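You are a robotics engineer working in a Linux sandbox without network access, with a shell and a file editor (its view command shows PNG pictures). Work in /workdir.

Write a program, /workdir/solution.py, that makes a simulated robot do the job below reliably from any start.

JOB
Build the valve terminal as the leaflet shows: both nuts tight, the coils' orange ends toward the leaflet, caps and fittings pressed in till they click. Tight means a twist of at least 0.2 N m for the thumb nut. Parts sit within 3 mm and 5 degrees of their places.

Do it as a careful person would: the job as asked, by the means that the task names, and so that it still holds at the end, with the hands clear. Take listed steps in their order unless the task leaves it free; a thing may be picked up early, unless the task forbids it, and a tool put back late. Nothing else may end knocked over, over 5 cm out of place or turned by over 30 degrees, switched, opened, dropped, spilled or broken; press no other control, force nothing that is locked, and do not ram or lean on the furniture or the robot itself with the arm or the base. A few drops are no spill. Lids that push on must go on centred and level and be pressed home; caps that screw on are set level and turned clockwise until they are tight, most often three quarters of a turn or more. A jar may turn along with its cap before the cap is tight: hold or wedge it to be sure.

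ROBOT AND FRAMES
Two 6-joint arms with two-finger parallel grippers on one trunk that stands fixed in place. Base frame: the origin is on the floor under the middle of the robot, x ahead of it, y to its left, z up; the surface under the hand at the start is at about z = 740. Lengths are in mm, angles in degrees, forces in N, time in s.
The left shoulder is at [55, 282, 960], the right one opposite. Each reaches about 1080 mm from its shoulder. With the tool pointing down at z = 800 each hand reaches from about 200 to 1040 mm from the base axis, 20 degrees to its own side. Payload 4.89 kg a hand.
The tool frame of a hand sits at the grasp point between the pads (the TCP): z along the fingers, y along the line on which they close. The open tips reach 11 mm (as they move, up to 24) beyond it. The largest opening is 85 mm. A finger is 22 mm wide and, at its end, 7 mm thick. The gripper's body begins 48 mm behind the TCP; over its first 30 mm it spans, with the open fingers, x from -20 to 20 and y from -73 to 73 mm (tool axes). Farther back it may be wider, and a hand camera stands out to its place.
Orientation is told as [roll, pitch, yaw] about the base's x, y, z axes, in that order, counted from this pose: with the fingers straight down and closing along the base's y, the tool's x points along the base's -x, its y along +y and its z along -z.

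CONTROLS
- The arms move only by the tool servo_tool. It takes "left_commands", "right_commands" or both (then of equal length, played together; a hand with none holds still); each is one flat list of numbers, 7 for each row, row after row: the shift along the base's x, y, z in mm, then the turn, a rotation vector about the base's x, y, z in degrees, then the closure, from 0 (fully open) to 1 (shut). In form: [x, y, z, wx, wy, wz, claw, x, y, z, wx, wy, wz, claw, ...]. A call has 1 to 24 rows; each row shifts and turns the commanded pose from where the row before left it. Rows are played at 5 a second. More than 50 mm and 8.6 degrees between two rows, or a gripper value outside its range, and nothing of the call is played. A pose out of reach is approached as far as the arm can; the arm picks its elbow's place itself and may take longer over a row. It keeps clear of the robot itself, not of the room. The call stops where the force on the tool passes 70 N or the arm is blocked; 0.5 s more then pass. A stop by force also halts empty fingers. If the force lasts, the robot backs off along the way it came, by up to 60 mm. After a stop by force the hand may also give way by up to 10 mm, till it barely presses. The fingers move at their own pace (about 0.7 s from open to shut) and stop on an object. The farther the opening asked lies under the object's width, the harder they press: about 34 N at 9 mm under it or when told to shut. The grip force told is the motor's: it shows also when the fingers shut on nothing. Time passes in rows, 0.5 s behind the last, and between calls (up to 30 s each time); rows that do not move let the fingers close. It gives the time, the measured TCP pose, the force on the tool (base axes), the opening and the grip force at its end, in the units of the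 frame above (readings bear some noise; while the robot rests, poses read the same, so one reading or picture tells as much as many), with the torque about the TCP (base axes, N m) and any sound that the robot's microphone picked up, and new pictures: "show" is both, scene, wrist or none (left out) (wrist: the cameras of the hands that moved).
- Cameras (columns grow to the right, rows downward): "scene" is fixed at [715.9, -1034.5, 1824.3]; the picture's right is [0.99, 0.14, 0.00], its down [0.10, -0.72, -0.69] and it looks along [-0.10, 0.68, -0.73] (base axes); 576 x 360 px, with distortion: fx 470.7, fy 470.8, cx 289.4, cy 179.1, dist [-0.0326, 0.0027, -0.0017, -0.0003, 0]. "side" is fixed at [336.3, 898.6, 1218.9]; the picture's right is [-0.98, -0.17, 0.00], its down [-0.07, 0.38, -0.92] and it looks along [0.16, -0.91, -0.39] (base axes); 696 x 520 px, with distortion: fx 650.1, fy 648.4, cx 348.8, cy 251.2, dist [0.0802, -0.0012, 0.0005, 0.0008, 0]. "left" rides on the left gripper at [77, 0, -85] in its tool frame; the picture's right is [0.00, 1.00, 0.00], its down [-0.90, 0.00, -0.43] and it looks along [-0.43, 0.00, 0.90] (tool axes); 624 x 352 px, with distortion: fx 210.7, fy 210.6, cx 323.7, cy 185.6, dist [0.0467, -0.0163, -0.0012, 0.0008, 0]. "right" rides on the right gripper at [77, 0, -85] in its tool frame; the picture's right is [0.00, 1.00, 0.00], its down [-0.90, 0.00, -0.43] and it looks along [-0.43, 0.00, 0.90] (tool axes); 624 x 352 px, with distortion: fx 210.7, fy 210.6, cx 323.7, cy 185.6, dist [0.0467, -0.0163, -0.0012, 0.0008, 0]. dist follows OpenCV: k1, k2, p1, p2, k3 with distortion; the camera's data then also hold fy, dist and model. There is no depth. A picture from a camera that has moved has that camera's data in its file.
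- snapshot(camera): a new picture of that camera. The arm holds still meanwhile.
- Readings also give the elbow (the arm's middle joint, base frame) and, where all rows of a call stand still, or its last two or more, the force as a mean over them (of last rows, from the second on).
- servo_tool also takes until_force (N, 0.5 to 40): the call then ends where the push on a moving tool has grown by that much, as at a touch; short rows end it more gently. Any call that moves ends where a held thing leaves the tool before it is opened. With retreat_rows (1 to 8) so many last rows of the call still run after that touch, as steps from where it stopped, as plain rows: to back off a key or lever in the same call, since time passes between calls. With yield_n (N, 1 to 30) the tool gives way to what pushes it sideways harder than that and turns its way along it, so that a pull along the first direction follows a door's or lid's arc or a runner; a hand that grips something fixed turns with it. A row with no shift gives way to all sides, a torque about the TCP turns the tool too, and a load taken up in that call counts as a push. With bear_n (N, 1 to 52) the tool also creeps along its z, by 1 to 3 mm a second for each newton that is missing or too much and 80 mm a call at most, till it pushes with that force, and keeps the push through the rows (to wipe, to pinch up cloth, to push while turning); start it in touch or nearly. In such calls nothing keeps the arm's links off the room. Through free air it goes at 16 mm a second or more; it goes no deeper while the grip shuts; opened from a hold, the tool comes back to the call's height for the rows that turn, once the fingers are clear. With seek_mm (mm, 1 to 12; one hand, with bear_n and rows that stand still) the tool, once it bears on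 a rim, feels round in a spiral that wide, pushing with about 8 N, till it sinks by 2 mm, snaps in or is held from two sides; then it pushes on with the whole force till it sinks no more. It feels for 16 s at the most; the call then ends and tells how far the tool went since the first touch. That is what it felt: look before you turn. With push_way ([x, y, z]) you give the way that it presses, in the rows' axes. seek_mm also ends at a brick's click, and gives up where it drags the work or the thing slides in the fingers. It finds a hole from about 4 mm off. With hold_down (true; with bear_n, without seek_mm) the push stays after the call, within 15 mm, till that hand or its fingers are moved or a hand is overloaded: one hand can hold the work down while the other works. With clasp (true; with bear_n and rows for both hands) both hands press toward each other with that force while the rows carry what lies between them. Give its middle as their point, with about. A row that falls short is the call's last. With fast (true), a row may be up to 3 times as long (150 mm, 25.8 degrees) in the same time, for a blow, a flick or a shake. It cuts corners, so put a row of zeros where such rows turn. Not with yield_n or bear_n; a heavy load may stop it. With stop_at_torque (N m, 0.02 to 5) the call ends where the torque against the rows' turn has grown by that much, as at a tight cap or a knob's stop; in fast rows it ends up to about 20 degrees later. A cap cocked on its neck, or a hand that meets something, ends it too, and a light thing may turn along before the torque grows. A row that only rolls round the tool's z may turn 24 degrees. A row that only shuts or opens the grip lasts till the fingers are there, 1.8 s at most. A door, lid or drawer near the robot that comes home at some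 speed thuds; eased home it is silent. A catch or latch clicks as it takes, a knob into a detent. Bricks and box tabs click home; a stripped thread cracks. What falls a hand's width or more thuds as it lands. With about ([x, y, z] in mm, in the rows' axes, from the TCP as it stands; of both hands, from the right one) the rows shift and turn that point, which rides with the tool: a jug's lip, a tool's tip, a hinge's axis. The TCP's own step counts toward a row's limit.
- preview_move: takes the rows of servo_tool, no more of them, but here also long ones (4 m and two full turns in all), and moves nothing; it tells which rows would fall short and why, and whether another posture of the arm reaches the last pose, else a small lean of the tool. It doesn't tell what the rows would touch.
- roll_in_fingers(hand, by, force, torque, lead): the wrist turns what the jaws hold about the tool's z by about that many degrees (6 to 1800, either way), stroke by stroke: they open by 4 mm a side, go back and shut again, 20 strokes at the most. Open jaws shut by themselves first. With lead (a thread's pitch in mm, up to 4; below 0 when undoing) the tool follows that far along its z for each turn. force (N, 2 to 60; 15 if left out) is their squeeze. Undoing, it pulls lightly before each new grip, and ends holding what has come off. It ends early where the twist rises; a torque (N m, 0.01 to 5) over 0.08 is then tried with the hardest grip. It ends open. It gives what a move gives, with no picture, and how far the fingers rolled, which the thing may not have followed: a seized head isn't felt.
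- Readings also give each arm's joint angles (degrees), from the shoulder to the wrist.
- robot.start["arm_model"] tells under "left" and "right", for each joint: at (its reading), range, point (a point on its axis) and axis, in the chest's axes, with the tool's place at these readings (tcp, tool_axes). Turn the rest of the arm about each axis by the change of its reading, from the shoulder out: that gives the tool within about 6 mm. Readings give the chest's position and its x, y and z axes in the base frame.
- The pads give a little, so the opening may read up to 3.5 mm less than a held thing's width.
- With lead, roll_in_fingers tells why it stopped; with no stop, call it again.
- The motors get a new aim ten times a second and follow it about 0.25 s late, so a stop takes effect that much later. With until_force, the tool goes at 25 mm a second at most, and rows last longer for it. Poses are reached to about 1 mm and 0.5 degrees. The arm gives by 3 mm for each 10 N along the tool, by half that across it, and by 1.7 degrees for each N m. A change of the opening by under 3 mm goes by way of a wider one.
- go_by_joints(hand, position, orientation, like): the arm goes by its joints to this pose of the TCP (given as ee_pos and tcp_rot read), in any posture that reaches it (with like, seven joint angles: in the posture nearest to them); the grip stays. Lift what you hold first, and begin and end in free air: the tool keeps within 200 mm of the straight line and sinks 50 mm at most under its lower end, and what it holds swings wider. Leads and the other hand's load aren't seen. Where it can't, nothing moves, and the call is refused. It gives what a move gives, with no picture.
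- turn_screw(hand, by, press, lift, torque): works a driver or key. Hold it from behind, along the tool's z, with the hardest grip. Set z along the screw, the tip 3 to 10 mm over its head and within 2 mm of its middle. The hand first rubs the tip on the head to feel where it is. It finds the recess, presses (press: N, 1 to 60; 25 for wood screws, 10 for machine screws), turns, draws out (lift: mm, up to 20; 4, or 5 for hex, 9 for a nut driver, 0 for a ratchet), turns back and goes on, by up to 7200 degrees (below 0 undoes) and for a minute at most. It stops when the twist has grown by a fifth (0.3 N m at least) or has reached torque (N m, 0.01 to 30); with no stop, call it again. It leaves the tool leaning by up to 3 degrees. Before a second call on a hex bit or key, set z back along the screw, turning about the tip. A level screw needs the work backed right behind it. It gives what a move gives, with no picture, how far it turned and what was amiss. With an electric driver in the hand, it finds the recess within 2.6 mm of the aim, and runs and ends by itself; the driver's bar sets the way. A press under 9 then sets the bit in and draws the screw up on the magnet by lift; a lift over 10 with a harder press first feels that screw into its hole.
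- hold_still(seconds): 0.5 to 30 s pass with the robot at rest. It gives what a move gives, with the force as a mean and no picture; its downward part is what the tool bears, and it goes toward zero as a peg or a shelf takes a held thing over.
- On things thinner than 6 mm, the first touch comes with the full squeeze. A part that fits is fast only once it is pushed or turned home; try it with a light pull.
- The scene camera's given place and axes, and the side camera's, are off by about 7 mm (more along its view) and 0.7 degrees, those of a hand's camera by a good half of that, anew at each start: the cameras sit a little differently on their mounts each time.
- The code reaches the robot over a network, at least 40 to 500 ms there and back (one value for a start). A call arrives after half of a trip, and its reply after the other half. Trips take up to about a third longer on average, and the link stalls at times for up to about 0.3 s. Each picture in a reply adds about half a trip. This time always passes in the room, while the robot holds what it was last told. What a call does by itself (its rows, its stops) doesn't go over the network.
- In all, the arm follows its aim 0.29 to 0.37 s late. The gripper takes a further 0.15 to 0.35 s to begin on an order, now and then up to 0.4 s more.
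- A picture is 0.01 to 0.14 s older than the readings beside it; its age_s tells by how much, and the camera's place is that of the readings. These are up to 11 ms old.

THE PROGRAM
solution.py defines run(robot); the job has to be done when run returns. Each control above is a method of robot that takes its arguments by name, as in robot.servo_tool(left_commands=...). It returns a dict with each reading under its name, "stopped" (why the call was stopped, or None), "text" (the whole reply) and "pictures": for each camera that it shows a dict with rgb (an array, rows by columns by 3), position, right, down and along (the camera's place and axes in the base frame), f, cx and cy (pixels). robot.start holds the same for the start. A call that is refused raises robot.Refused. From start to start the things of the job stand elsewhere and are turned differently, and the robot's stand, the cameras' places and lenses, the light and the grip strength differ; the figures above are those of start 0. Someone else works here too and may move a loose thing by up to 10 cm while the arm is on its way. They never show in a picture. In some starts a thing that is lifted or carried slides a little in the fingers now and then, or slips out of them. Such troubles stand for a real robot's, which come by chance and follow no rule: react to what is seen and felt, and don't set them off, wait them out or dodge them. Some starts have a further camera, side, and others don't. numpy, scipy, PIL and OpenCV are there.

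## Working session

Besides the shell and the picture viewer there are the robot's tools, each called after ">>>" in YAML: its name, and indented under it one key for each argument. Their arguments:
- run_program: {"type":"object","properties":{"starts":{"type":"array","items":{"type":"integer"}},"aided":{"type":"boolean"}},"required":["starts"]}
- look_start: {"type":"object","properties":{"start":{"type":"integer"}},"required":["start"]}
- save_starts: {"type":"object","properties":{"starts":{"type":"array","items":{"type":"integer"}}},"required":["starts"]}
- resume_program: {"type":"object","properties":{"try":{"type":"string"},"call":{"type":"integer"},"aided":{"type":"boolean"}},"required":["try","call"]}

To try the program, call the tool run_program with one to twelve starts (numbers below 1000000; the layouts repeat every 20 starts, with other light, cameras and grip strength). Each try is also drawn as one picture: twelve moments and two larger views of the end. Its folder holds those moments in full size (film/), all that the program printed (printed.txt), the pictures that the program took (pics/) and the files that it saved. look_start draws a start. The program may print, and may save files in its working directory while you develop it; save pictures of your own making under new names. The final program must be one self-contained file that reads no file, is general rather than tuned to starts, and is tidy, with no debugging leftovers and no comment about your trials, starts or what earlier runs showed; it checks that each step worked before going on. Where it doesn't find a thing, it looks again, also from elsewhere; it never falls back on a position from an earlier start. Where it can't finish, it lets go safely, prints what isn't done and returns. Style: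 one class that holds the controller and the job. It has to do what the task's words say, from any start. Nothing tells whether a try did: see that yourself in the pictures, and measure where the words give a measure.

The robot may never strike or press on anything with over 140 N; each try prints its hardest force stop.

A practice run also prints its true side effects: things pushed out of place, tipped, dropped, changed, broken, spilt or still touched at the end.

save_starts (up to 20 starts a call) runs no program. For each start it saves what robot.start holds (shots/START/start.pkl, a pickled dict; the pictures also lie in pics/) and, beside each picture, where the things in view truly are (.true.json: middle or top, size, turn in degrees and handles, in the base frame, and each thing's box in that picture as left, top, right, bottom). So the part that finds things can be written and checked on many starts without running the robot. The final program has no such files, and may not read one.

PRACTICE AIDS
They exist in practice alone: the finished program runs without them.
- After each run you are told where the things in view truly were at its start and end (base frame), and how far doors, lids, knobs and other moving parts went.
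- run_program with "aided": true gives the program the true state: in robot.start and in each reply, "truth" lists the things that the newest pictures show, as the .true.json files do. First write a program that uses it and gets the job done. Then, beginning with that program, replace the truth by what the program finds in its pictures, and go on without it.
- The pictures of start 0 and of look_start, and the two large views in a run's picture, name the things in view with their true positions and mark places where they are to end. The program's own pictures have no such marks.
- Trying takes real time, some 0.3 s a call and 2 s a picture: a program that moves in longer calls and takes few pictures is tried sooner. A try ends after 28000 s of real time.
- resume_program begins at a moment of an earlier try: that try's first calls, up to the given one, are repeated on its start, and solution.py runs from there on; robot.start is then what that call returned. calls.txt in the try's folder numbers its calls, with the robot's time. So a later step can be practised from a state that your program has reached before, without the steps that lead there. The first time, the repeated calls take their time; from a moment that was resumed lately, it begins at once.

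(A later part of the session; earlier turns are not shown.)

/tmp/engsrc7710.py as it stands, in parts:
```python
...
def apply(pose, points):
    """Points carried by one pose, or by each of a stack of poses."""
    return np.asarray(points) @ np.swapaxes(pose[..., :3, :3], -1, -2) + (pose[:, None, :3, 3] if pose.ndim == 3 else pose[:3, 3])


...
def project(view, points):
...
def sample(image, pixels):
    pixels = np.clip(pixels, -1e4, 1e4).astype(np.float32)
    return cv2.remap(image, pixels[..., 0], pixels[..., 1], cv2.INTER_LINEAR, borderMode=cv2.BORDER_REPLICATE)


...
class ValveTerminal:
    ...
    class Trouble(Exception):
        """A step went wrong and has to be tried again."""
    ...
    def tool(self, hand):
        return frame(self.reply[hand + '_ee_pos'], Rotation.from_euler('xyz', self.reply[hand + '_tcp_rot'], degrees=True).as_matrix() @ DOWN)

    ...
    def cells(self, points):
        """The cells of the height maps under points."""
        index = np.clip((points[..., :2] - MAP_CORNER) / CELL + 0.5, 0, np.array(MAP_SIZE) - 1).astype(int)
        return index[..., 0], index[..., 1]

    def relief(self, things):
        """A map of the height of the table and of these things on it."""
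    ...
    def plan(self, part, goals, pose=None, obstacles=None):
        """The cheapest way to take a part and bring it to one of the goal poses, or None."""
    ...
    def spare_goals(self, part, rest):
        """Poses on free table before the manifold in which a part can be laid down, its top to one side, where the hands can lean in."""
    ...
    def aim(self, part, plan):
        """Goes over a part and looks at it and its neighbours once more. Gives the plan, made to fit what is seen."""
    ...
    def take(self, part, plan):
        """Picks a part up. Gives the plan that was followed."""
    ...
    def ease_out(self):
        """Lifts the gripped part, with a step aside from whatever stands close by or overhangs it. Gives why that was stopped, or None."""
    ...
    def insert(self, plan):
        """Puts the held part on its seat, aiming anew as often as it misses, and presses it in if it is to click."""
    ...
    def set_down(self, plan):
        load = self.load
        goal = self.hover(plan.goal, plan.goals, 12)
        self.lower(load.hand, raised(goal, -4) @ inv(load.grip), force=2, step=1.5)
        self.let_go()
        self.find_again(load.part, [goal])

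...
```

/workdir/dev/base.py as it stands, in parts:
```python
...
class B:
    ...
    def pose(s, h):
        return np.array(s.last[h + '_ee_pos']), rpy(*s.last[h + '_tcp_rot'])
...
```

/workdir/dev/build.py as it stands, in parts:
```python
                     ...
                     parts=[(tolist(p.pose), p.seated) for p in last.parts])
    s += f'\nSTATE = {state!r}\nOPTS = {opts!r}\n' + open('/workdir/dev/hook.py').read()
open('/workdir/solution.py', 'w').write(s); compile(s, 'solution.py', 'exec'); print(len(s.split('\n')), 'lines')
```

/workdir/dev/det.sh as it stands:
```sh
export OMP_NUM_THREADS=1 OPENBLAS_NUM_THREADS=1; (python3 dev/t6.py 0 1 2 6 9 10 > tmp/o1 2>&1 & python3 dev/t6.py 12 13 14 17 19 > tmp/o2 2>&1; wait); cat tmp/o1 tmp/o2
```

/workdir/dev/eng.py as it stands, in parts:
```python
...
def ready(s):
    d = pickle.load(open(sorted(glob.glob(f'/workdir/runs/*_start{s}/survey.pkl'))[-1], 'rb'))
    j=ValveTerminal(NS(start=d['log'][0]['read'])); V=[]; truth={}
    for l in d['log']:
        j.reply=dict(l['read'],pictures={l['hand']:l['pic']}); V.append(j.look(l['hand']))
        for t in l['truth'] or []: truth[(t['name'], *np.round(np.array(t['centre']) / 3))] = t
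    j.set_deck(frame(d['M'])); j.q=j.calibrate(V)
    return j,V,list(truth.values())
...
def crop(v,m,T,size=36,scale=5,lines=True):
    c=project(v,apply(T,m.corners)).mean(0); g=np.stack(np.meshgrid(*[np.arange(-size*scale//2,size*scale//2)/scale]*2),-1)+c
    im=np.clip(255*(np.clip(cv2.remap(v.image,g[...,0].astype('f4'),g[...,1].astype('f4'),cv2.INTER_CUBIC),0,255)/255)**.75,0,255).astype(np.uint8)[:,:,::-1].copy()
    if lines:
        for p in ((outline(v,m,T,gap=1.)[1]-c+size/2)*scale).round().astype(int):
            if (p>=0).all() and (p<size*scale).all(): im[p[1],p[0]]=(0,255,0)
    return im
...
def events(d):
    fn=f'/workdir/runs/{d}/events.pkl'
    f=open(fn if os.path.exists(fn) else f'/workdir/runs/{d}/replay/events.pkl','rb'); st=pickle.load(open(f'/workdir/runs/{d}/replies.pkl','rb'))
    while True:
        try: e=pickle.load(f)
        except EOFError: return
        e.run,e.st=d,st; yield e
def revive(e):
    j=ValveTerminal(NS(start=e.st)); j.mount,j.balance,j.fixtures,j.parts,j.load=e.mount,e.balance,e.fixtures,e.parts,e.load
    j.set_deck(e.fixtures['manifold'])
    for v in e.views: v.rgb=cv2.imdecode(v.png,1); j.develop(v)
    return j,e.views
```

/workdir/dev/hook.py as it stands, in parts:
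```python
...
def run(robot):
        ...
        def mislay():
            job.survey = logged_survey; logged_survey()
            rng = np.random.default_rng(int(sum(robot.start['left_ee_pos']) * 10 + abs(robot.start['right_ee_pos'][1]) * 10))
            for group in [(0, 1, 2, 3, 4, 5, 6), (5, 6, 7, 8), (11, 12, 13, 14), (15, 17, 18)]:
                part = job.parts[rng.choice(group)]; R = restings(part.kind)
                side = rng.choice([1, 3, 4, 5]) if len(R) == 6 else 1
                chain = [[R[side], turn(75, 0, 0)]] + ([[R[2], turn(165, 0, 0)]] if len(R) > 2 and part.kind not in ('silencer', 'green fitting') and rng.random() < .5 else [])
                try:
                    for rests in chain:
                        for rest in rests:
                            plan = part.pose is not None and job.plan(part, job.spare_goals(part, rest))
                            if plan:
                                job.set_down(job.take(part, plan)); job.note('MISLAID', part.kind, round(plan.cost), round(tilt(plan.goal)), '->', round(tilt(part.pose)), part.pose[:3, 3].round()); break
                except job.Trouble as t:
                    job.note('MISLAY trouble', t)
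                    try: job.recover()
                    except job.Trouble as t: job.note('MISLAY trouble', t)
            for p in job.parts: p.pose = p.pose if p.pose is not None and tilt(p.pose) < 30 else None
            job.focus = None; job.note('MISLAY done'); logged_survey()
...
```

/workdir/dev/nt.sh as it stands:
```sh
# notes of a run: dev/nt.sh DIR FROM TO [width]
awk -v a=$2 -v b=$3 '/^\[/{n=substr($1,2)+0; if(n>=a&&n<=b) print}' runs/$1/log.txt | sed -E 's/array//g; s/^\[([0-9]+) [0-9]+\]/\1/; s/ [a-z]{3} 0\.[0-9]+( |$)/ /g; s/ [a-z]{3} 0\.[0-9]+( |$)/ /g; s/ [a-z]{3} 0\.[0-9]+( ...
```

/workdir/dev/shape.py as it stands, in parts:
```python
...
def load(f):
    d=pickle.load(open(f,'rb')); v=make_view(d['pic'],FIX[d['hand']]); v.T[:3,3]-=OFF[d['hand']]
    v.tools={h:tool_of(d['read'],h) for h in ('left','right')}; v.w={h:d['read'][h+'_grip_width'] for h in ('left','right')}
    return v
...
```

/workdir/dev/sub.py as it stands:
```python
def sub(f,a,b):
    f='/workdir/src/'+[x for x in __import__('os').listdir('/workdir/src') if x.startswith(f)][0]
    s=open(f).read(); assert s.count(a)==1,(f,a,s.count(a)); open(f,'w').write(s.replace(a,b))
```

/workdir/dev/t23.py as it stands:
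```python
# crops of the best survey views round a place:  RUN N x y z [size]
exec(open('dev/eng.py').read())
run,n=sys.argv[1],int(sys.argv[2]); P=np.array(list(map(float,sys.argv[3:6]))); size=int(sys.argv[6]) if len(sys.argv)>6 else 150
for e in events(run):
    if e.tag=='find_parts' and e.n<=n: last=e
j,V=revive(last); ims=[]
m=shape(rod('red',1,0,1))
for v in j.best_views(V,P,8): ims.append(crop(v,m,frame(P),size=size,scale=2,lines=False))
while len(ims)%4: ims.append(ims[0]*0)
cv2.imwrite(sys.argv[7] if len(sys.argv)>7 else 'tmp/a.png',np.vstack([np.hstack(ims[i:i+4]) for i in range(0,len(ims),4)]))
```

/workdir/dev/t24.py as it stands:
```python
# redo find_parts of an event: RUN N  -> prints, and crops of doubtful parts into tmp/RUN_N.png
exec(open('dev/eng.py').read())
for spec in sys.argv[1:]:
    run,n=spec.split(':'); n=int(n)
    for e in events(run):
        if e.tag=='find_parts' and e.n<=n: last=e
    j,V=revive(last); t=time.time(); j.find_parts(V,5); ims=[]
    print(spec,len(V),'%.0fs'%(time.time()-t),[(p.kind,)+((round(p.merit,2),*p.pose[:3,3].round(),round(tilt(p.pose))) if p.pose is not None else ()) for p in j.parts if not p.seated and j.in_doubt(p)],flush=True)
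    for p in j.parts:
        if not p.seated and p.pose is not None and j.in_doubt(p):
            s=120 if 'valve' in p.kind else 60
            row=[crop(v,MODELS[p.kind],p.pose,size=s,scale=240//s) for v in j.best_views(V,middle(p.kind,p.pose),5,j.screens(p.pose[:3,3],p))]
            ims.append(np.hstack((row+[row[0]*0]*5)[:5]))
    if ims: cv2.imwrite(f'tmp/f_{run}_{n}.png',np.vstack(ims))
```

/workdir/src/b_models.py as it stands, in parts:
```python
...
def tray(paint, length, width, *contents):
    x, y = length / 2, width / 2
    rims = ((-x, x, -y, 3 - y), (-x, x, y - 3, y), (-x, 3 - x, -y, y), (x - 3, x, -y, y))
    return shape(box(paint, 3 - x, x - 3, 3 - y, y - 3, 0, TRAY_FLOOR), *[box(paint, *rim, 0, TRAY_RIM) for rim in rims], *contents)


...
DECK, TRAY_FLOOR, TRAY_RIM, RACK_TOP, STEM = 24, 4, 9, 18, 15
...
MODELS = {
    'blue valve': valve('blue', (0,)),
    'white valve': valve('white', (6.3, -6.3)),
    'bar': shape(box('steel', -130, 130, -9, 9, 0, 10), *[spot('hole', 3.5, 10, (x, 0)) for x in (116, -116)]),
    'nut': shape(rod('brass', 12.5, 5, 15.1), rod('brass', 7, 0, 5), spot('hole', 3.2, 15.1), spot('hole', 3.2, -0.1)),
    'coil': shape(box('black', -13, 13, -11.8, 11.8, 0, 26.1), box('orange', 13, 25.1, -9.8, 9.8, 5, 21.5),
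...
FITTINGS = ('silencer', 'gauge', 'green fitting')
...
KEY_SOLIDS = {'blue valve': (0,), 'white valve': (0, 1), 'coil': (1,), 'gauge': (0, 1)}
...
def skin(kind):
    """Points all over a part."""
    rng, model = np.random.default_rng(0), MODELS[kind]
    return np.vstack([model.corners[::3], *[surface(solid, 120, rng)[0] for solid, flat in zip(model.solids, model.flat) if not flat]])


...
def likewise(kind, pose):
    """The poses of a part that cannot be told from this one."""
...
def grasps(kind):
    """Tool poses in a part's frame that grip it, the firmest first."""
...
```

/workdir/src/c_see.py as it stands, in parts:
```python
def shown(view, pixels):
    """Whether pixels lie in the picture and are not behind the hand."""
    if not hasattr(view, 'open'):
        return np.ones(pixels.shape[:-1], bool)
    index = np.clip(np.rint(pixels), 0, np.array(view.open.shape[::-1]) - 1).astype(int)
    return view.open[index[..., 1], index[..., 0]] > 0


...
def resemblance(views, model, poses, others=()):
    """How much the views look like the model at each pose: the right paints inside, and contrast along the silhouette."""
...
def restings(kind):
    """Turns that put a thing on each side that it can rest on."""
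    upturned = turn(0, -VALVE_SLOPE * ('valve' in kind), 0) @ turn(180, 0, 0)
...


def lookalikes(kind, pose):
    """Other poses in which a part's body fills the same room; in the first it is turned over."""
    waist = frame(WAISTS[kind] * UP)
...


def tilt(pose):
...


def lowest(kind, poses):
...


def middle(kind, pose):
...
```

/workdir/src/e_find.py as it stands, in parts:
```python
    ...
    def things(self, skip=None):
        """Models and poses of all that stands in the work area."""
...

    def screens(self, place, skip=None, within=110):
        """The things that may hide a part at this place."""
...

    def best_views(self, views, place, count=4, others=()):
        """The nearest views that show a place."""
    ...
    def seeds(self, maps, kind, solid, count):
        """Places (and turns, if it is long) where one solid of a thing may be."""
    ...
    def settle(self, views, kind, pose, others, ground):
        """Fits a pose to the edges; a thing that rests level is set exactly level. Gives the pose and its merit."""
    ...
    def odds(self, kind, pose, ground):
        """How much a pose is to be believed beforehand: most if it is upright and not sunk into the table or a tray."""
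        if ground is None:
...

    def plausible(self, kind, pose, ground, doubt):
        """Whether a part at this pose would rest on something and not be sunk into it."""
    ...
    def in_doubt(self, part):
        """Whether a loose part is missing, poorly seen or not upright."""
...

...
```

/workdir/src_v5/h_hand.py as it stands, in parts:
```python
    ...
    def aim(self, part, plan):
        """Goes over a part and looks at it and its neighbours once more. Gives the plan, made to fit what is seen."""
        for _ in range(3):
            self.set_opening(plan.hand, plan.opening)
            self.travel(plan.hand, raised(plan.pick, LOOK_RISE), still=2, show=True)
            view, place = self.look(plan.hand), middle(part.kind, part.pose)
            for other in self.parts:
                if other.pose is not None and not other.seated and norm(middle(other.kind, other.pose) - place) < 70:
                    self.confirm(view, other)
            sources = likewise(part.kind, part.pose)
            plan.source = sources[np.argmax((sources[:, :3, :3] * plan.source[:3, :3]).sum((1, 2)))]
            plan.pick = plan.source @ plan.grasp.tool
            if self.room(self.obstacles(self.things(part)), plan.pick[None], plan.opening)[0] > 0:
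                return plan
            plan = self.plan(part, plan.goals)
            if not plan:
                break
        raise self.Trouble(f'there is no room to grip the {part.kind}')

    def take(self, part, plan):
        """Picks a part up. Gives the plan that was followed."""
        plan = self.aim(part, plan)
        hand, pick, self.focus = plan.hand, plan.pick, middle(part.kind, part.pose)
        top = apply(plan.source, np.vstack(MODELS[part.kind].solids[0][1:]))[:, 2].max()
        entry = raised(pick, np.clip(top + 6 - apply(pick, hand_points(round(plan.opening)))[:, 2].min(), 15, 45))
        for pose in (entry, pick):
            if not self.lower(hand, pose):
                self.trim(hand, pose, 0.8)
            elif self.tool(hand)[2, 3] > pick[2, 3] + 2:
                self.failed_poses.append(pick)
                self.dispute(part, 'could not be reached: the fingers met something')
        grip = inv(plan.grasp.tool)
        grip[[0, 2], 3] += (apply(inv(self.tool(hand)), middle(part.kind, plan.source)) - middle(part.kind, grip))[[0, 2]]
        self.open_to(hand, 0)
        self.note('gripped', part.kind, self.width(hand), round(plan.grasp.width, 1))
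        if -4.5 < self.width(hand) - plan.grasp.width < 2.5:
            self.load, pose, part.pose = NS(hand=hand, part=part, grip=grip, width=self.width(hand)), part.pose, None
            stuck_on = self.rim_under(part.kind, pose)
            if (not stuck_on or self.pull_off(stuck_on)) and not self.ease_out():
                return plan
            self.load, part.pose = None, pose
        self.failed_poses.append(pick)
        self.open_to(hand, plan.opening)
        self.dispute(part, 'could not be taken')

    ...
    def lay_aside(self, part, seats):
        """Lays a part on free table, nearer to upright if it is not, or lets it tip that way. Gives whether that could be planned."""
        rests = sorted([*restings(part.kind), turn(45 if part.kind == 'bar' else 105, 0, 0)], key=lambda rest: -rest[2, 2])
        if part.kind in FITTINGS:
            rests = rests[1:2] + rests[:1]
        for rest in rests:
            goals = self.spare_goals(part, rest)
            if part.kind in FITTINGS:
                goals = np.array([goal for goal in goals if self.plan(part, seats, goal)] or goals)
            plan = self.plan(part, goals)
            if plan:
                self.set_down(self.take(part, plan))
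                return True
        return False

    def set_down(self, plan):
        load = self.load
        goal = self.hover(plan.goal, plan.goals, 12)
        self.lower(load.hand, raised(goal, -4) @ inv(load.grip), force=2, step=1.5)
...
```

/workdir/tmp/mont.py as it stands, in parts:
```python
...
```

```bash
cd /workdir; python3 - <<'E'
import sys; sys.path.insert(0,'dev')
from sub import sub
sub('e_', "return [[pose[None]] for pose, _ in sorted(climbed, key=lambda item: -item[1])[:4]]", "return [[pose[None] for pose, _ in sorted(climbed, key=lambda item: -item[1])[:4]]] if climbed else []")
sub('e_', """        sure = [middle(part.kind, part.pose) for part in loose if not self.in_doubt(part)]
""", "")
sub('e_', """            for solid in KEY_SOLIDS.get(kind, (0,)):
                places = [place for place, _ in self.seeds(maps, kind, solid, 3 * spare) if all(norm((place - other)[:2]) > 20 for other in sure)]
                seeds += [(kind, solid, place) for place in places[:spare // 2]]
""", """            sure = [middle(kind, part.pose) for part in self.parts if part.kind == kind and (part.seated or not self.in_doubt(part))]
            seeds += [(kind, solid, place) for solid in KEY_SOLIDS.get(kind, (0,)) for place, _ in self.seeds(maps, kind, solid, len(sure) + spare)
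                      if all(norm((place - other)[:2]) > 22 for other in sure)]
""")
sub('e_', """                seen = shown(view, pixels) & (distance < 520) & free
""", """                behind = eye[0] + (points[..., 0] - eye[0]) * (eye[2] - self.table) / (eye[2] - self.table - height)
                seen = shown(view, pixels) & (distance < 520) & free & (behind > self.deck[0, 3] + TABLE_EDGE)
""")
sub('b_', "CUP_TRAY = (90, -496, -DECK)", "CUP_TRAY, TABLE_EDGE = (90, -496, -DECK), -345")
E
export OMP_NUM_THREADS=1 OPENBLAS_NUM_THREADS=1; rm -f tmp/f_*; (python3 dev/t24.py 022_start68:173 022_start60:167 022_start31:203 022_start62:219 > tmp/o1 2>&1 &  python3 dev/t24.py 022_start70:347 022_start31:247 022_start31:106 022_start60:77 > tmp/o2 2>&1; wait); cat tmp/o1 tmp/o2; python3 -c "
import cv2,numpy as np,glob
f=sorted(glob.glob('/workdir/tmp/f_*')); print(f); im=np.vstack([cv2.imread(x) for x in f]); cv2.imwrite('/workdir/tmp/a.png',cv2.resize(im,None,fx=.7,fy=.7,interpolation=cv2.INTER_AREA))"
```

```text
022_start68:173 66 62s [('blue valve', 0.65, 665.0, -94.0, 783.0, 98)]
022_start60:167 32 74s [('white valve', 0.77, 701.0, 124.0, 763.0, 93), ('blue valve', 0.71, 565.0, 167.0, 752.0, 70)]
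022_start31:203 26 47s [('blue valve', 0.72, 677.0, 211.0, 765.0, 113)]
022_start62:219 35 91s [('white valve', 0.75, 745.0, -103.0, 762.0, 90), ('bar', 0.49, 712.0, -194.0, 740.0, 0), ('coil', 0.6, 628.0, -369.0, 742.0, 10)]
022_start70:347 26 67s [('blue valve', 0.7, 681.0, -122.0, 766.0, 91), ('bar', 0.52, 666.0, -101.0, 750.0, 177)]
Traceback (most recent call last):
  File "/workdir/dev/t24.py", line 13, in <module>
    ims.append(np.hstack((row+[row[0]*0]*5)[:5]))
                               ~~~^^^
IndexError: list index out of range
['/workdir/tmp/f_022_start31_203.png', '/workdir/tmp/f_022_start60_167.png', '/workdir/tmp/f_022_start62_219.png', '/workdir/tmp/f_022_start68_173.png']
```

View /workdir/tmp/a.png

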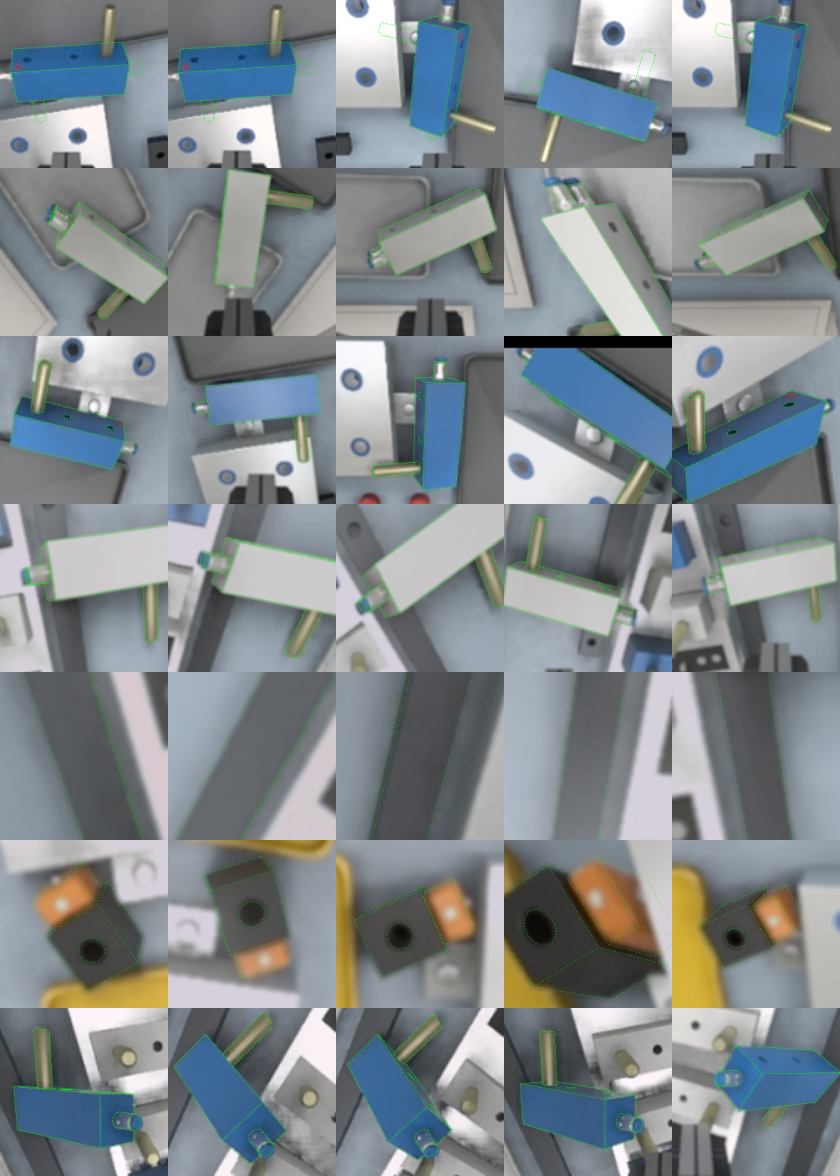

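```bash
cd /workdir; python3 - <<'E'
import sys; sys.path.insert(0,'dev')
from sub import sub
sub('e_', """        poses[:, :3, 3] = place + self.random""", """        if kind == 'bar':
            poses[:, :3, 1:3] *= np.sign(poses[:, 2:3, 2:3])
        poses[:, :3, 3] = place + self.random""")
E
sed -i 's/ims.append(np.hstack((row+\[row\[0\]\*0\]\*5)\[:5\]))/row and ims.append(np.hstack((row+[row[0]*0]*5)[:5]))/' dev/t24.py
cat > tmp/x.py <<'E'
exec(open('dev/eng.py').read())
for e in events('022_start31'):
    if e.tag=='find_parts' and e.n<=286: last=e
j,V=revive(last); kind='blue valve'
T=[p.pose for p in j.parts if p.kind==kind and p.pose is not None and tilt(p.pose)>10][0]
for p in j.parts:
    if not p.seated: p.pose=None
ground=j.relief(j.things()); place=middle(kind,T); oth=j.screens(place); near=j.best_views(V,place,5,oth)
for P in [T]+lookalikes(kind,T):
    P,val=j.settle(near,kind,P,oth,ground)
    gaps=(lambda p:p[:,2]-ground[j.cells(p)])(apply(P,skin(kind)))
    tube=apply(P,[[26,0,z] for z in (35,45,55,62)])
    print(round(tilt(P)),round(val,2),resemblance(near,MODELS[kind],P[None],oth),j.odds(kind,P,ground),j.plausible(kind,P,ground,5),np.percentile(gaps,[0,5,25]),tube[:,2]-ground[j.cells(tube)],
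      [cv2.cvtColor(sample(v.image,project(v,tube)[None]),cv2.COLOR_RGB2HSV)[0,2] for v in near[:3]])
E
python3 tmp/x.py
```

```text
113 0.79 [0.78] 0.9 True [-25.45 -21.68   3.21] [  5.2    1.29 -18.62 -21.35] [array([203.52,   0.1 , 108.59], dtype=float32), array([200.65,   0.11,  98.39], dtype=float32), array([359.75,   0.03, 251.52], dtype=float32)]
67 0.47 [0.54] 0.9 True [ 0.12  4.87 15.13] [25.52 29.44 33.35 36.09] [array([223.85,   0.05,  88.8 ], dtype=float32), array([217.1 ,   0.05,  81.67], dtype=float32), array([202.44,   0.03,  93.2 ], dtype=float32)]
21 0.51 [0.69] 0.9 True [-1.9   5.99 16.92] [41.14 42.49 51.8  58.32] [array([210.69,   0.06, 144.02], dtype=float32), array([208.57,   0.1 , 110.84], dtype=float32), array([213.35,   0.77, 151.63], dtype=float32)]
159 0.62 [0.73] 0.54 True [-29.23 -24.5   -2.01] [ -6.58 -10.89 -20.2  -26.71] [array([213.03,   0.05,  76.72], dtype=float32), array([222.07,   0.05,  73.69], dtype=float32), array([230.6 ,   0.47, 108.86], dtype=float32)]
67 0.83 [0.83] 0.54 True [-3.11  5.16 15.73] [22.69 26.63 30.57 33.33] [array([ 51.75,   0.24, 162.93], dtype=float32), array([ 51.82,   0.25, 147.1 ], dtype=float32), array([ 49.87,   0.24, 179.64], dtype=float32)]
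159 0.67 [0.78] 0.54 True [-37.06 -29.84  -2.05] [ -0.7  -19.02 -28.33 -29.85] [array([215.7 ,   0.04,  77.57], dtype=float32), array([220.47,   0.05,  72.63], dtype=float32), array([213.09,   0.76, 134.05], dtype=float32)]
21 0.46 [0.62] 0.9 True [-0.86  5.4  17.31] [38.37 47.69 57.01 63.53] [array([210.17,   0.18, 118.97], dtype=float32), array([212.22,   0.19, 111.36], dtype=float32), array([207.89,   0.18, 164.86], dtype=float32)]
113 0.86 [0.84] 0.54 True [-28.75 -22.28   4.95] [ 10.06 -17.83 -21.75 -24.49] [array([  4.78,   0.04, 256.71], dtype=float32), array([  7.86,   0.04, 236.2 ], dtype=float32), array([ 35.68,   0.04, 171.99], dtype=float32)]
```

```bash
cd /workdir; python3 - <<'E'
import sys; sys.path.insert(0,'dev')
from sub import sub
sub('e_', """not sunk into the table or a tray.\"\"\"""", """not sunk into anything.\"\"\"""")
sub('e_', """        sunk = min(np.median(ground[self.cells(apply(pose, skin(kind)))]), self.table + TRAY_FLOOR) - lowest(kind, pose)
""", """        points = apply(pose, skin(kind))
        under = np.minimum(ground[self.cells(points)], np.inf if 'valve' in kind else self.table + TRAY_FLOOR)
        sunk = np.percentile(under - points[:, 2], 96)
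""")
E
python3 tmp/x.py | cut -c1-60; bash dev/nt.sh 022_start62 120 260 150 | grep -v -E "confirm|ease"; bash dev/nt.sh 022_start60 160 400 150 | grep -v -E "ease"
```

```text
113 0.79 [0.78] 0.54 True [-25.45 -21.68   3.21] [  5.2    1
67 0.47 [0.54] 0.9 True [ 0.12  4.87 15.13] [25.52 29.44 33.
21 0.51 [0.69] 0.9 True [-1.9   5.99 16.92] [41.14 42.49 51.
159 0.62 [0.73] 0.54 True [-29.23 -24.5   -2.01] [ -6.58 -10
67 0.83 [0.83] 0.9 True [-3.11  5.16 15.73] [22.69 26.63 30.
159 0.67 [0.78] 0.54 True [-37.06 -29.84  -2.05] [ -0.7  -19
21 0.46 [0.62] 0.9 True [-0.86  5.4  17.31] [38.37 47.69 57.
113 0.86 [0.84] 0.54 True [-28.75 -22.28   4.95] [ 10.06 -17
124 survey [ 647.87 -160.09 763.57] whi 0.70(744,-103,762 t90) coi 0.50(628,-369,741 t10) gre 0.60
124 plan white valve ('right', 24.1, ([ 771, -171, 769.]), ([ 46, 9, -98.]), ([-45, 0, -90.]), 19)
127 PRINT Trouble: there is no room to grip the white valve.
170 survey [ 647.87 -160.09 763.57] whi 0.71(744,-103,762 t90) bar 0.43(704,-193,753 t0) coi 0.55(628,-369,741 t10) gre 0.59
170 plan white valve ('right', 24.1, ([ 770, -171, 769.]), ([ 46, 10, -98.]), ([-45, 0, -90.]), 19)
173 PRINT Trouble: there is no room to grip the white valve.
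219 survey [ 647.87 -160.09 763.57] whi 0.75(744,-103,762 t90) bar 0.49(711,-194,739 t0) coi 0.54(628,-369,741 t10) gre 0.52
219 plan white valve ('right', 26.3, ([ 771, -171, 769.]), ([ 45, 10, -98.]), ([-45, 0, -90.]), 16)
225 gripped white valve 8.4 9.0
228 in hand white valve 0.49 0.49 [0.3 0.1 0.1] 0.1
235 lowered white valve 0.3 
238 inspect white valve [ 0.63 -0.18 1.21]
238 plan blue valve ('left', 7.5, ([675, 325, 786.]), ([ 2, 15, -7.]), ([ -0, -15, -180.]), 41)
245 gripped blue valve 25.9 26.0
248 in hand blue valve 0.46 0.46 [-0.7 0.1 0.1] 0.2
253 lowered blue valve 7.9 
254 sought blue valve [0.5 1. ] 
257 inspect blue valve [ 0.52 -1.35 0.23]
257 plan bar None
257 drag bar right [32. 0. 0.] 7.6
167 survey [548.02 -59.88 763.87] whi 0.76(700,124,763 t93) blu 0.71(565,166,751 t70) cap 0.83 
167 plan white valve None
169 confirm white valve 0.7 0.74 [-0.2 0.1 0. ]
174 gripped white valve 8.8 9.0
176 in hand white valve 0.49 0.5 [-0.6 0. 2.6] -0.0
188 plan white valve None
189 confirm white valve 0.68 0.69 [ 0.1 -0.3 0. ]
194 gripped white valve 8.7 9.0
196 in hand white valve 0.61 0.61 [-0.1 0.2 -0.1] 0.2
208 plan white valve None
209 confirm white valve 0.68 0.67 [ 0.1 -0.5 0. ]
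216 gripped white valve 8.8 9.0
218 in hand white valve 0.65 0.65 [0.2 0.3 0.5] -0.0
230 plan white valve None
231 confirm white valve 0.68 0.67 [ 0.1 -0.4 0. ]
238 gripped white valve 8.8 9.0
240 in hand white valve 0.67 0.67 [0.9 0.2 0.1] 0.0
251 plan white valve None
252 confirm white valve 0.67 0.67 [ 0.3 -0.2 0. ]
256 gripped white valve 8.8 9.0
258 in hand white valve 0.69 0.69 [-0.2 0.1 -0.2] 0.1
270 plan white valve None
271 confirm white valve 0.7 0.66 [-0. 0.1 -0. ]
279 gripped white valve 8.7 9.0
281 in hand white valve 0.72 0.72 [-0.5 0.1 -0.1] 0.2
293 PRINT Trouble: the white valve cannot be gripped where it is.
335 survey [548.02 -59.88 763.87] whi 0.70(390,83,752 t90) blu 0.67(565,167,752 t70) cap 0.80 
335 plan white valve None
337 confirm white valve 0.7 0.63 [ 0.1 -0.1 -0. ]
344 gripped white valve 8.9 9.0
346 in hand white valve 0.64 0.64 [-0.1 0.2 -0.1] 0.2
358 plan white valve None
359 confirm white valve 0.69 0.66 [ 0.2 -0.3 0. ]
367 gripped white valve 8.9 9.0
369 in hand white valve 0.74 0.74 [-0.2 0.2 -0.1] -0.2
381 plan white valve ('left', 37.0, ([440, 46, 772.]), ([ 39, 22, -60.]), ([-45, 0, -90.]), 15)
382 confirm white valve 0.76 0.71 [ 0.3 -0.2 0. ]
388 gripped white valve 9.0 9.0
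390 in hand white valve 0.44 0.44 [0.2 0.2 0.1] 0.1
400 lowered white valve 0.3 
```

```bash
cd /workdir; cat dev/t18.py; cat > tmp/x.py <<'E'
exec(open('dev/eng.py').read())
for e in events('022_start60'):
    if e.tag=='find_parts' and e.n<=335: last=e
for e in events('022_start60'):
    if e.tag=='confirm' and e.n<=337: c=e
j,V=revive(c); part=c.args[-1]; part=[p for p in j.parts if p.pose is not None and np.allclose(p.pose,part.pose)][0]
slot=[p for p in j.parts if not p.seated][0]; seats=likewise(part.kind,j.deck@slot.seat)
up=j.spare_goals(part,np.eye(3)); print(up[0][:3,3])
for rest in restings(part.kind)[1:4]:
    for g in j.spare_goals(part,rest):
        t=time.time(); a=j.plan(part,seats,g); b=j.plan(part,up,g)
        print(round(tilt(g)),g[:3,0].round(1),g[:3,2].round(1),a and (a.hand,round(a.cost)),b and (b.hand,round(b.cost)),round(time.time()-t,1))
print([(round(g.cost,1),g.tool[:3,2].round(2),g.tool[:3,3].round()) for g in grasps(part.kind) if g.width<12 and abs(abs(g.tool[1,2])-.707)<.3 and g.tool[1,2]>0 and g.tool[0,1]>0][:60])
E
python3 tmp/x.py
```

```text
exec(open('dev/eng.py').read())
s=int(sys.argv[1]); rng=np.random.default_rng(s)
st=pickle.load(open(f'shots/{s}/start.pkl','rb'))
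for idx in (0,3,4,5,7,8,10,11,12,14,15,16,17,18):
    j=ValveTerminal(NS(start=st)); j.fixtures,j.parts=pickle.load(open(f'tmp/det_{s}.pkl','rb')); j.set_deck(j.fixtures['manifold']); j.busy='right'
    for p in j.parts[:idx]: p.pose,p.seated=j.deck@p.seat,True
    part=j.parts[idx]; kind=part.kind; goals=likewise(kind,j.deck@part.seat); out=[]; t=time.time()
    for ri,rest in enumerate(restings(kind)):
        if ri==0: continue
        G=j.spare_goals(part,rest); part.pose=G[rng.integers(len(G))]; chain=''
        for step in range(5):
            pl=j.plan(part,goals)
            if pl: chain+='ok%.0f'%pl.cost; break
            got=[]
            j.take=lambda p,plan: plan
            j.set_down=lambda plan: got.append(plan)
            if not j.lay_aside(part,goals): chain+='FAIL'; break
            part.pose=got[0].goal; chain+="t%.0f(%.0f)>"%(tilt(part.pose),got[0].cost)
            if round(tilt(part.pose)) in (45,105): G=j.spare_goals(part,restings(kind)[int(tilt(part.pose)>90)]); part.pose=G[rng.integers(len(G))]
        out.append(f'r{ri}:'+chain)
    print(idx,kind,' '.join(out),'%.0fs'%(time.time()-t),flush=True)
[398.04  70.13 739.87]
90 [1. 0. 0.] [ 0. -1.  0.] ('right', 19) ('right', 18) 1.4
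90 [0.9 0.5 0. ] [ 0.5 -0.9  0. ] None None 0.6
90 [-0.9  0.5  0. ] [0.5 0.9 0. ] ('left', 20) ('left', 18) 0.6
90 [-1.  0.  0.] [0. 1. 0.] ('right', 21) ('right', 18) 0.6
90 [-0.9 -0.5  0. ] [-0.5  0.9  0. ] None None 0.5
90 [ 0.9 -0.5  0. ] [-0.5 -0.9  0. ] ('right', 19) ('right', 18) 0.6
150 [0.4 0.8 0.5] [ 0.2  0.4 -0.9] None None 0.2
150 [0.  0.9 0.5] [ 0.   0.5 -0.9] None None 0.2
150 [-0.4  0.8  0.5] [-0.2  0.4 -0.9] None None 0.2
150 [-0.4 -0.8  0.5] [-0.2 -0.4 -0.9] None None 0.2
150 [-0.  -0.9  0.5] [-0.  -0.5 -0.9] None None 0.2
150 [ 0.4 -0.8  0.5] [ 0.2 -0.4 -0.9] None None 0.2
90 [1. 0. 0.] [0. 1. 0.] ('right', 18) ('right', 18) 0.6
90 [0.9 0.5 0. ] [-0.5  0.9  0. ] None None 0.5
90 [-0.9  0.5  0. ] [-0.5 -0.9  0. ] ('right', 18) ('left', 17) 0.6
90 [-1.  0.  0.] [-0. -1.  0.] ('right', 18) ('left', 18) 0.6
90 [-0.9 -0.5  0. ] [ 0.5 -0.9  0. ] ('right', 18) ('right', 17) 0.6
90 [ 0.9 -0.5  0. ] [0.5 0.9 0. ] ('right', 19) ('left', 18) 0.6
[(7.5, array([ 0.  ,  0.71, -0.71]), array([ 26., -10.,  56.])), (7.5, array([ 0.  ,  0.71, -0.71]), array([26., -8., 58.])), (7.5, array([ 0.  ,  0.71, -0.71]), array([ 26., -10.,  60.])), (7.5, array([ 0.  ,  0.5 , -0.87]), array([26., -5., 60.])), (7.5, array([ 0.  ,  0.5 , -0.87]), array([26., -7., 58.])), (7.5, array([ 0.  ,  0.87, -0.5 ]), array([ 26., -13.,  53.])), (7.5, array([ 0.  ,  0.87, -0.5 ]), array([ 26., -15.,  54.])), (7.5, array([ 0.  ,  0.5 , -0.87]), array([26., -6., 62.])), (7.6, array([ 0.  ,  0.87, -0.5 ]), array([ 26., -11.,  55.])), (7.6, array([ 0.  ,  0.87, -0.5 ]), array([ 26., -14.,  57.])), (7.6, array([0.  , 0.87, 0.5 ]), array([ 26., -14.,  41.])), (7.6, array([ 0.  ,  0.97, -0.26]), array([ 26., -14.,  49.])), (7.6, array([ 0.  ,  0.97, -0.26]), array([ 26., -17.,  50.])), (7.6, array([ 0.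  ,  0.97, -0.26]), array([ 26., -20.,  51.])), (7.6, array([0.  , 0.97, 0.26]), array([ 26., -14.,  42.])), (7.6, array([0.  , 0.97, 0.26]), array([ 26., -17.,  41.])), (7.6, array([0.  , 0.97, 0.26]), array([ 26., -20.,  40.])), (7.6, array([ 0.  ,  0.97, -0.26]), array([ 26., -13.,  52.])), (7.6, array([ 0.  ,  0.97, -0.26]), array([ 26., -16.,  53.])), (7.6, array([ 0.  ,  0.97, -0.26]), array([ 26., -19.,  54.])), (7.6, array([ 0.  ,  0.97, -0.26]), array([ 26., -15.,  46.])), (7.6, array([ 0.  ,  0.97, -0.26]), array([ 26., -18.,  47.])), (7.6, array([0.  , 0.97, 0.26]), array([ 26., -15.,  45.])), (7.6, array([0.  , 0.97, 0.26]), array([ 26., -18.,  44.])), (7.6, array([0.  , 0.97, 0.26]), array([ 26., -16.,  38.])), (7.6, array([ 0.  ,  0.5 , -0.87]), array([26., -8., 65.])), (7.6, array([ 0.,  1., -0.]), array([ 26., -14.,  46.])), (7.6, array([ 0.,  1., -0.]), array([ 26., -17.,  46.])), (7.6, array([ 0.,  1., -0.]), array([ 26., -20.,  46.])), (7.6, array([ 0.,  1., -0.]), array([ 26., -22.,  46.])), (7.6, array([ 0.  ,  0.87, -0.5 ]), array([ 26., -10.,  58.])), (7.6, array([ 0.  ,  0.87, -0.5 ]), array([ 26., -12.,  59.])), (7.6, array([ 0.  ,  0.87, -0.5 ]), array([ 26., -15.,  61.])), (7.6, array([0.  , 0.87, 0.5 ]), array([ 26., -16.,  44.])), (7.6, array([ 0.  ,  0.71, -0.71]), array([ 26., -12.,  58.])), (7.6, array([ 0.  ,  0.71, -0.71]), array([ 26., -12.,  62.])), (7.7, array([ 0.  ,  0.87, -0.5 ]), array([ 26., -16.,  58.])), (7.7, array([ 0.,  1., -0.]), array([ 26., -14.,  49.])), (7.7, array([ 0.,  1., -0.]), array([ 26., -17.,  49.])), (7.7, array([ 0.,  1., -0.]), array([ 26., -20.,  49.])), (7.7, array([ 0.,  1., -0.]), array([ 26., -22.,  49.])), (7.7, array([ 0.,  1., -0.]), array([ 26., -14.,  43.])), (7.7, array([ 0.,  1., -0.]), array([ 26.,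 -17.,  43.])), (7.7, array([ 0.,  1., -0.]), array([ 26., -20.,  43.])), (7.7, array([ 0.,  1., -0.]), array([ 26., -22.,  43.])), (7.7, array([ 0.  ,  0.97, -0.26]), array([ 26., -12.,  55.])), (7.7, array([ 0.  ,  0.97, -0.26]), array([ 26., -15.,  56.])), (7.7, array([ 0.  ,  0.97, -0.26]), array([ 26., -18.,  57.])), (7.7, array([0.  , 0.97, 0.26]), array([ 26., -16.,  48.])), (7.7, array([0.  , 0.97, 0.26]), array([ 26., -18.,  47.])), (7.7, array([ 0.  ,  0.71, -0.71]), array([ 26., -10.,  64.])), (7.7, array([ 0.  ,  0.97, -0.26]), array([ 26., -21.,  48.])), (7.7, array([0.  , 0.97, 0.26]), array([ 26., -21.,  43.])), (7.7, array([ 0.  ,  0.71, -0.71]), array([26., -8., 62.])), (7.7, array([ 0.  ,  0.71, -0.71]), array([26., -6., 60.])), (7.7, array([ 0.  ,  0.5 , -0.87]), array([26., -9., 67.])), (7.7, array([ 0.  ,  0.97, -0.26]), array([ 26., -20.,  57.])), (7.7, array([ 0.  ,  0.87, -0.5 ]), array([ 26., -17.,  52.])), (7.7, array([0.  , 0.87, 0.5 ]), array([ 26., -17.,  39.])), (7.7, array([ 0.  ,  0.5 , -0.87]), array([26., -9., 61.]))]
```

```bash
cd /workdir; python3 - <<'E'
import sys; sys.path.insert(0,'dev')
from sub import sub
sub('h_', '''Gives the plan, made to fit what is seen."""''', '''Gives the plan, made to fit what is seen, or None."""''')
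sub('h_', """            if not plan:
                break
        raise self.Trouble(f'there is no room to grip the {part.kind}')
""", """            if not plan:
                break
""")
sub('h_', '''        """Picks a part up. Gives the plan that was followed."""
        plan = self.aim(part, plan)
''', '''        """Picks up the part that the hand stands over."""
''')
sub('h_', """ and not self.ease_out():
                return plan
""", """ and not self.ease_out():
                return
""")
sub('h_', """            if part.kind in FITTINGS:
                goals = np.array([goal for goal in goals if self.plan(part, seats, goal)] or goals)
            plan = self.plan(part, goals)
            if plan:
                self.set_down(self.take(part, plan))
                return True
""", """            plan = self.plan(part, goals)
            if plan:
                handy = [goal for goal in goals if self.plan(part, seats, goal)]
                plan = self.aim(part, handy and self.plan(part, np.array(handy)) or plan)
            if plan:
                self.take(part, plan)
                self.set_down(plan)
                return True
""")
sub('h_', """            if plan:
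                return self.insert(self.take(slot, plan))
""", """            plan = plan and self.aim(slot, plan)
            if plan:
                self.take(slot, plan)
                return self.insert(plan)
""")
s=open('dev/t18.py').read().replace("j.take=lambda p,plan: plan","j.take=j.aim=lambda p,plan: plan"); open('dev/t18.py','w').write(s)
s=open('dev/hook.py').read().replace("job.set_down(job.take(part, plan));","plan = job.aim(part, plan); job.take(part, plan); job.set_down(plan);"); open('dev/hook.py','w').write(s)
E
bash dev/det.sh
```

```text
0 cal 0.80 [548.05 -59.99 763.63] t 6 46
  blue 0.72 0.68;  whit 0.65 0.59;  bar 0.77;  nut 0.80 0.75;  coil 0.83 0.77 0.77 0.69;  cap 0.78 0.76 0.75 0.69;  sile 0.80 0.67;  gaug 0.66;  gree 0.62;
1 cal 0.81 [547.93 -59.92 763.85] t 4 49
  blue 0.78 0.73;  whit 0.63 0.49;  bar 0.79;  nut 0.75 0.74;  coil 0.75 0.72 0.66 0.62;  cap 0.82 0.80 0.77 0.73;  sile 0.75 0.68(704,-286,743 t71);  gaug 0.65;  gree 0.60;
2 cal 0.81 [ 647.95 -160.12  763.67] t 4 61
  blue 0.66 0.52;  whit 0.70 0.61;  bar 0.78;  nut 0.77 0.62;  coil 0.83 0.73 0.68(628,-369,741 t11) 0.65;  cap 0.74 0.74 0.71 0.66;  sile 0.77 0.75;  gaug 0.55;  gree 0.67;
6 cal 0.75 [597.87 -60.15 764.  ] t 5 63
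  blue 0.69 0.62;  whit 0.61 0.43;  bar 0.78;  nut 0.67 0.66;  coil 0.74 0.70 0.62 0.57;  cap 0.67 0.61 0.61 0.54;  sile 0.68 0.66;  gaug 0.66;  gree 0.55;
9 cal 0.84 [ 647.77 -159.81  763.63] t 4 45
  blue 0.71 0.66;  whit 0.74 0.65;  bar 0.82;  nut 0.71 0.65;  coil 0.79 0.68 0.67 0.61;  cap 0.73 0.71 0.67 0.62(793,-99,745 t12);  sile 0.71 0.62;  gaug 0.63;  gree 0.62;
10 cal 0.85 [ 598.05 -110.04  764.05] t 4 41
  blue 0.75 0.70;  whit 0.56 0.54;  bar 0.79;  nut 0.75 0.55;  coil 0.74 0.72 0.66 0.65;  cap 0.80 0.73 0.72 0.70;  sile 0.72 0.59;  gaug 0.65;  gree 0.60;
12 cal 0.82 [597.81 -60.05 763.47] t 6 50
  blue 0.67 0.65;  whit 0.71 0.63;  bar 0.77;  nut 0.83 0.82;  coil 0.76 0.69 0.65 0.63;  cap 0.80 0.73 0.69 0.68;  sile 0.68(501,-237,747 t90) 0.66;  gaug 0.68;  gree 0.58;
13 cal 0.74 [648.   -59.82 763.55] t 5 53
  blue 0.61 0.47;  whit 0.61 0.58;  bar 0.74;  nut 0.66 0.64;  coil 0.77 0.74 0.70 0.64;  cap 0.64 0.62 0.59 0.57;  sile 0.77 0.57;  gaug 0.53;  gree 0.59;
14 cal 0.83 [598.02  -9.95 763.9 ] t 5 45
  blue 0.75 0.63;  whit 0.63 0.60;  bar 0.78;  nut 0.68 0.65;  coil 0.78 0.70 0.64 0.62;  cap 0.75(778,1,745 t0) 0.72 0.71 0.65;  sile 0.81 0.75;  gaug 0.63;  gree 0.59;
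17 cal 0.76 [ 597.8  -110.14  763.81] t 4 60
  blue 0.70 0.67;  whit 0.74 0.64;  bar 0.80;  nut 0.72 0.59;  coil 0.78 0.72 0.63 0.60;  cap 0.67 0.67 0.63 0.62;  sile 0.62 0.59;  gaug 0.57;  gree 0.38;
19 cal 0.84 [ 597.7  -110.22  763.85] t 5 48
  blue 0.71 0.69;  whit 0.75 0.65;  bar 0.81;  nut 0.74 0.67(796,-300,743 t23);  coil 0.77 0.77 0.74 0.72;  cap 0.87 0.86 0.77 0.75;  sile 0.79 0.63(616,-300,743 t71);  gaug 0.65;  gree 0.66;
```

```bash
cd /workdir; export OMP_NUM_THREADS=1 OPENBLAS_NUM_THREADS=1; (timeout 500 python3 dev/t18.py 9 > tmp/o1 2>&1 & python3 - > tmp/o2 2>&1 <<'E'
exec(open('dev/eng.py').read())
j,V,truth=ready(9)
for t in truth:
    if 'cap' in t['name']: print(t)
j.fixtures,j.parts=pickle.load(open('tmp/det_9.pkl','rb'))
p=[p for p in j.parts if p.kind=='cap' and tilt(p.pose)>5][0]
row=[np.vstack([crop(v,MODELS['cap'],p.pose,size=40,scale=5,lines=l) for l in (0,1)]) for v in j.best_views(V,middle('cap',p.pose),5)]
cv2.imwrite('tmp/a.png',np.hstack(row))
E
wait); cat tmp/o1 tmp/o2
```

```text
0 blue valve r1:ok18 r2:t90(5)>ok13 r3:ok18 r4:ok11 r5:ok11 6s
3 blue valve r1:ok20 r2:t90(5)>t0(10)>ok5 r3:ok18 r4:ok14 r5:t0(10)>ok7 25s
4 bar r1:t45(10)>ok3 7s
5 nut r1:ok12 r2:t105(10)>ok12 5s
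7 coil r1:ok14 r2:t90(12)>ok14 r3:ok16 r4:ok11 r5:ok13 7s
8 coil r1:ok14 r2:t90(12)>ok14 r3:ok17 r4:ok11 r5:ok14 5s
10 coil r1:ok13 r2:t90(12)>ok15 r3:ok14 r4:ok11 r5:ok12 5s
11 cap r1:ok21 r2:t105(9)>ok21 4s
12 cap r1:ok21 r2:t105(9)>ok21 3s
14 cap r1:ok21 r2:t105(9)>ok21 4s
15 silencer r1:ok13 r2:t90(12)>ok13 15s
16 silencer r1:ok12 r2:t90(12)>ok12 16s
17 gauge r1:ok11 r2:t90(10)>ok11 12s
18 green fitting r1:ok20 r2:t90(11)>ok20 9s
{'name': 'red coil cap', 'centre': [561.0, -21.0, 747.0], 'size': [19.0, 18.0, 14.0], 'yaw': -158.0, 'tilt': 0, 'foot_top_z': [740.0, 753.0]}
{'name': 'red coil cap', 'centre': [793.0, -100.0, 751.0], 'size': [19.0, 18.0, 14.0], 'yaw': 21.0, 'tilt': 0, 'foot_top_z': [744.0, 757.0]}
{'name': 'red coil cap', 'centre': [557.0, -69.0, 747.0], 'size': [19.0, 18.0, 14.0], 'yaw': 54.0, 'tilt': 0, 'foot_top_z': [740.0, 753.0]}
{'name': 'red coil cap', 'centre': [551.0, -149.0, 747.0], 'size': [19.0, 18.0, 14.0], 'yaw': -131.0, 'tilt': 0, 'foot_top_z': [740.0, 753.0]}
```

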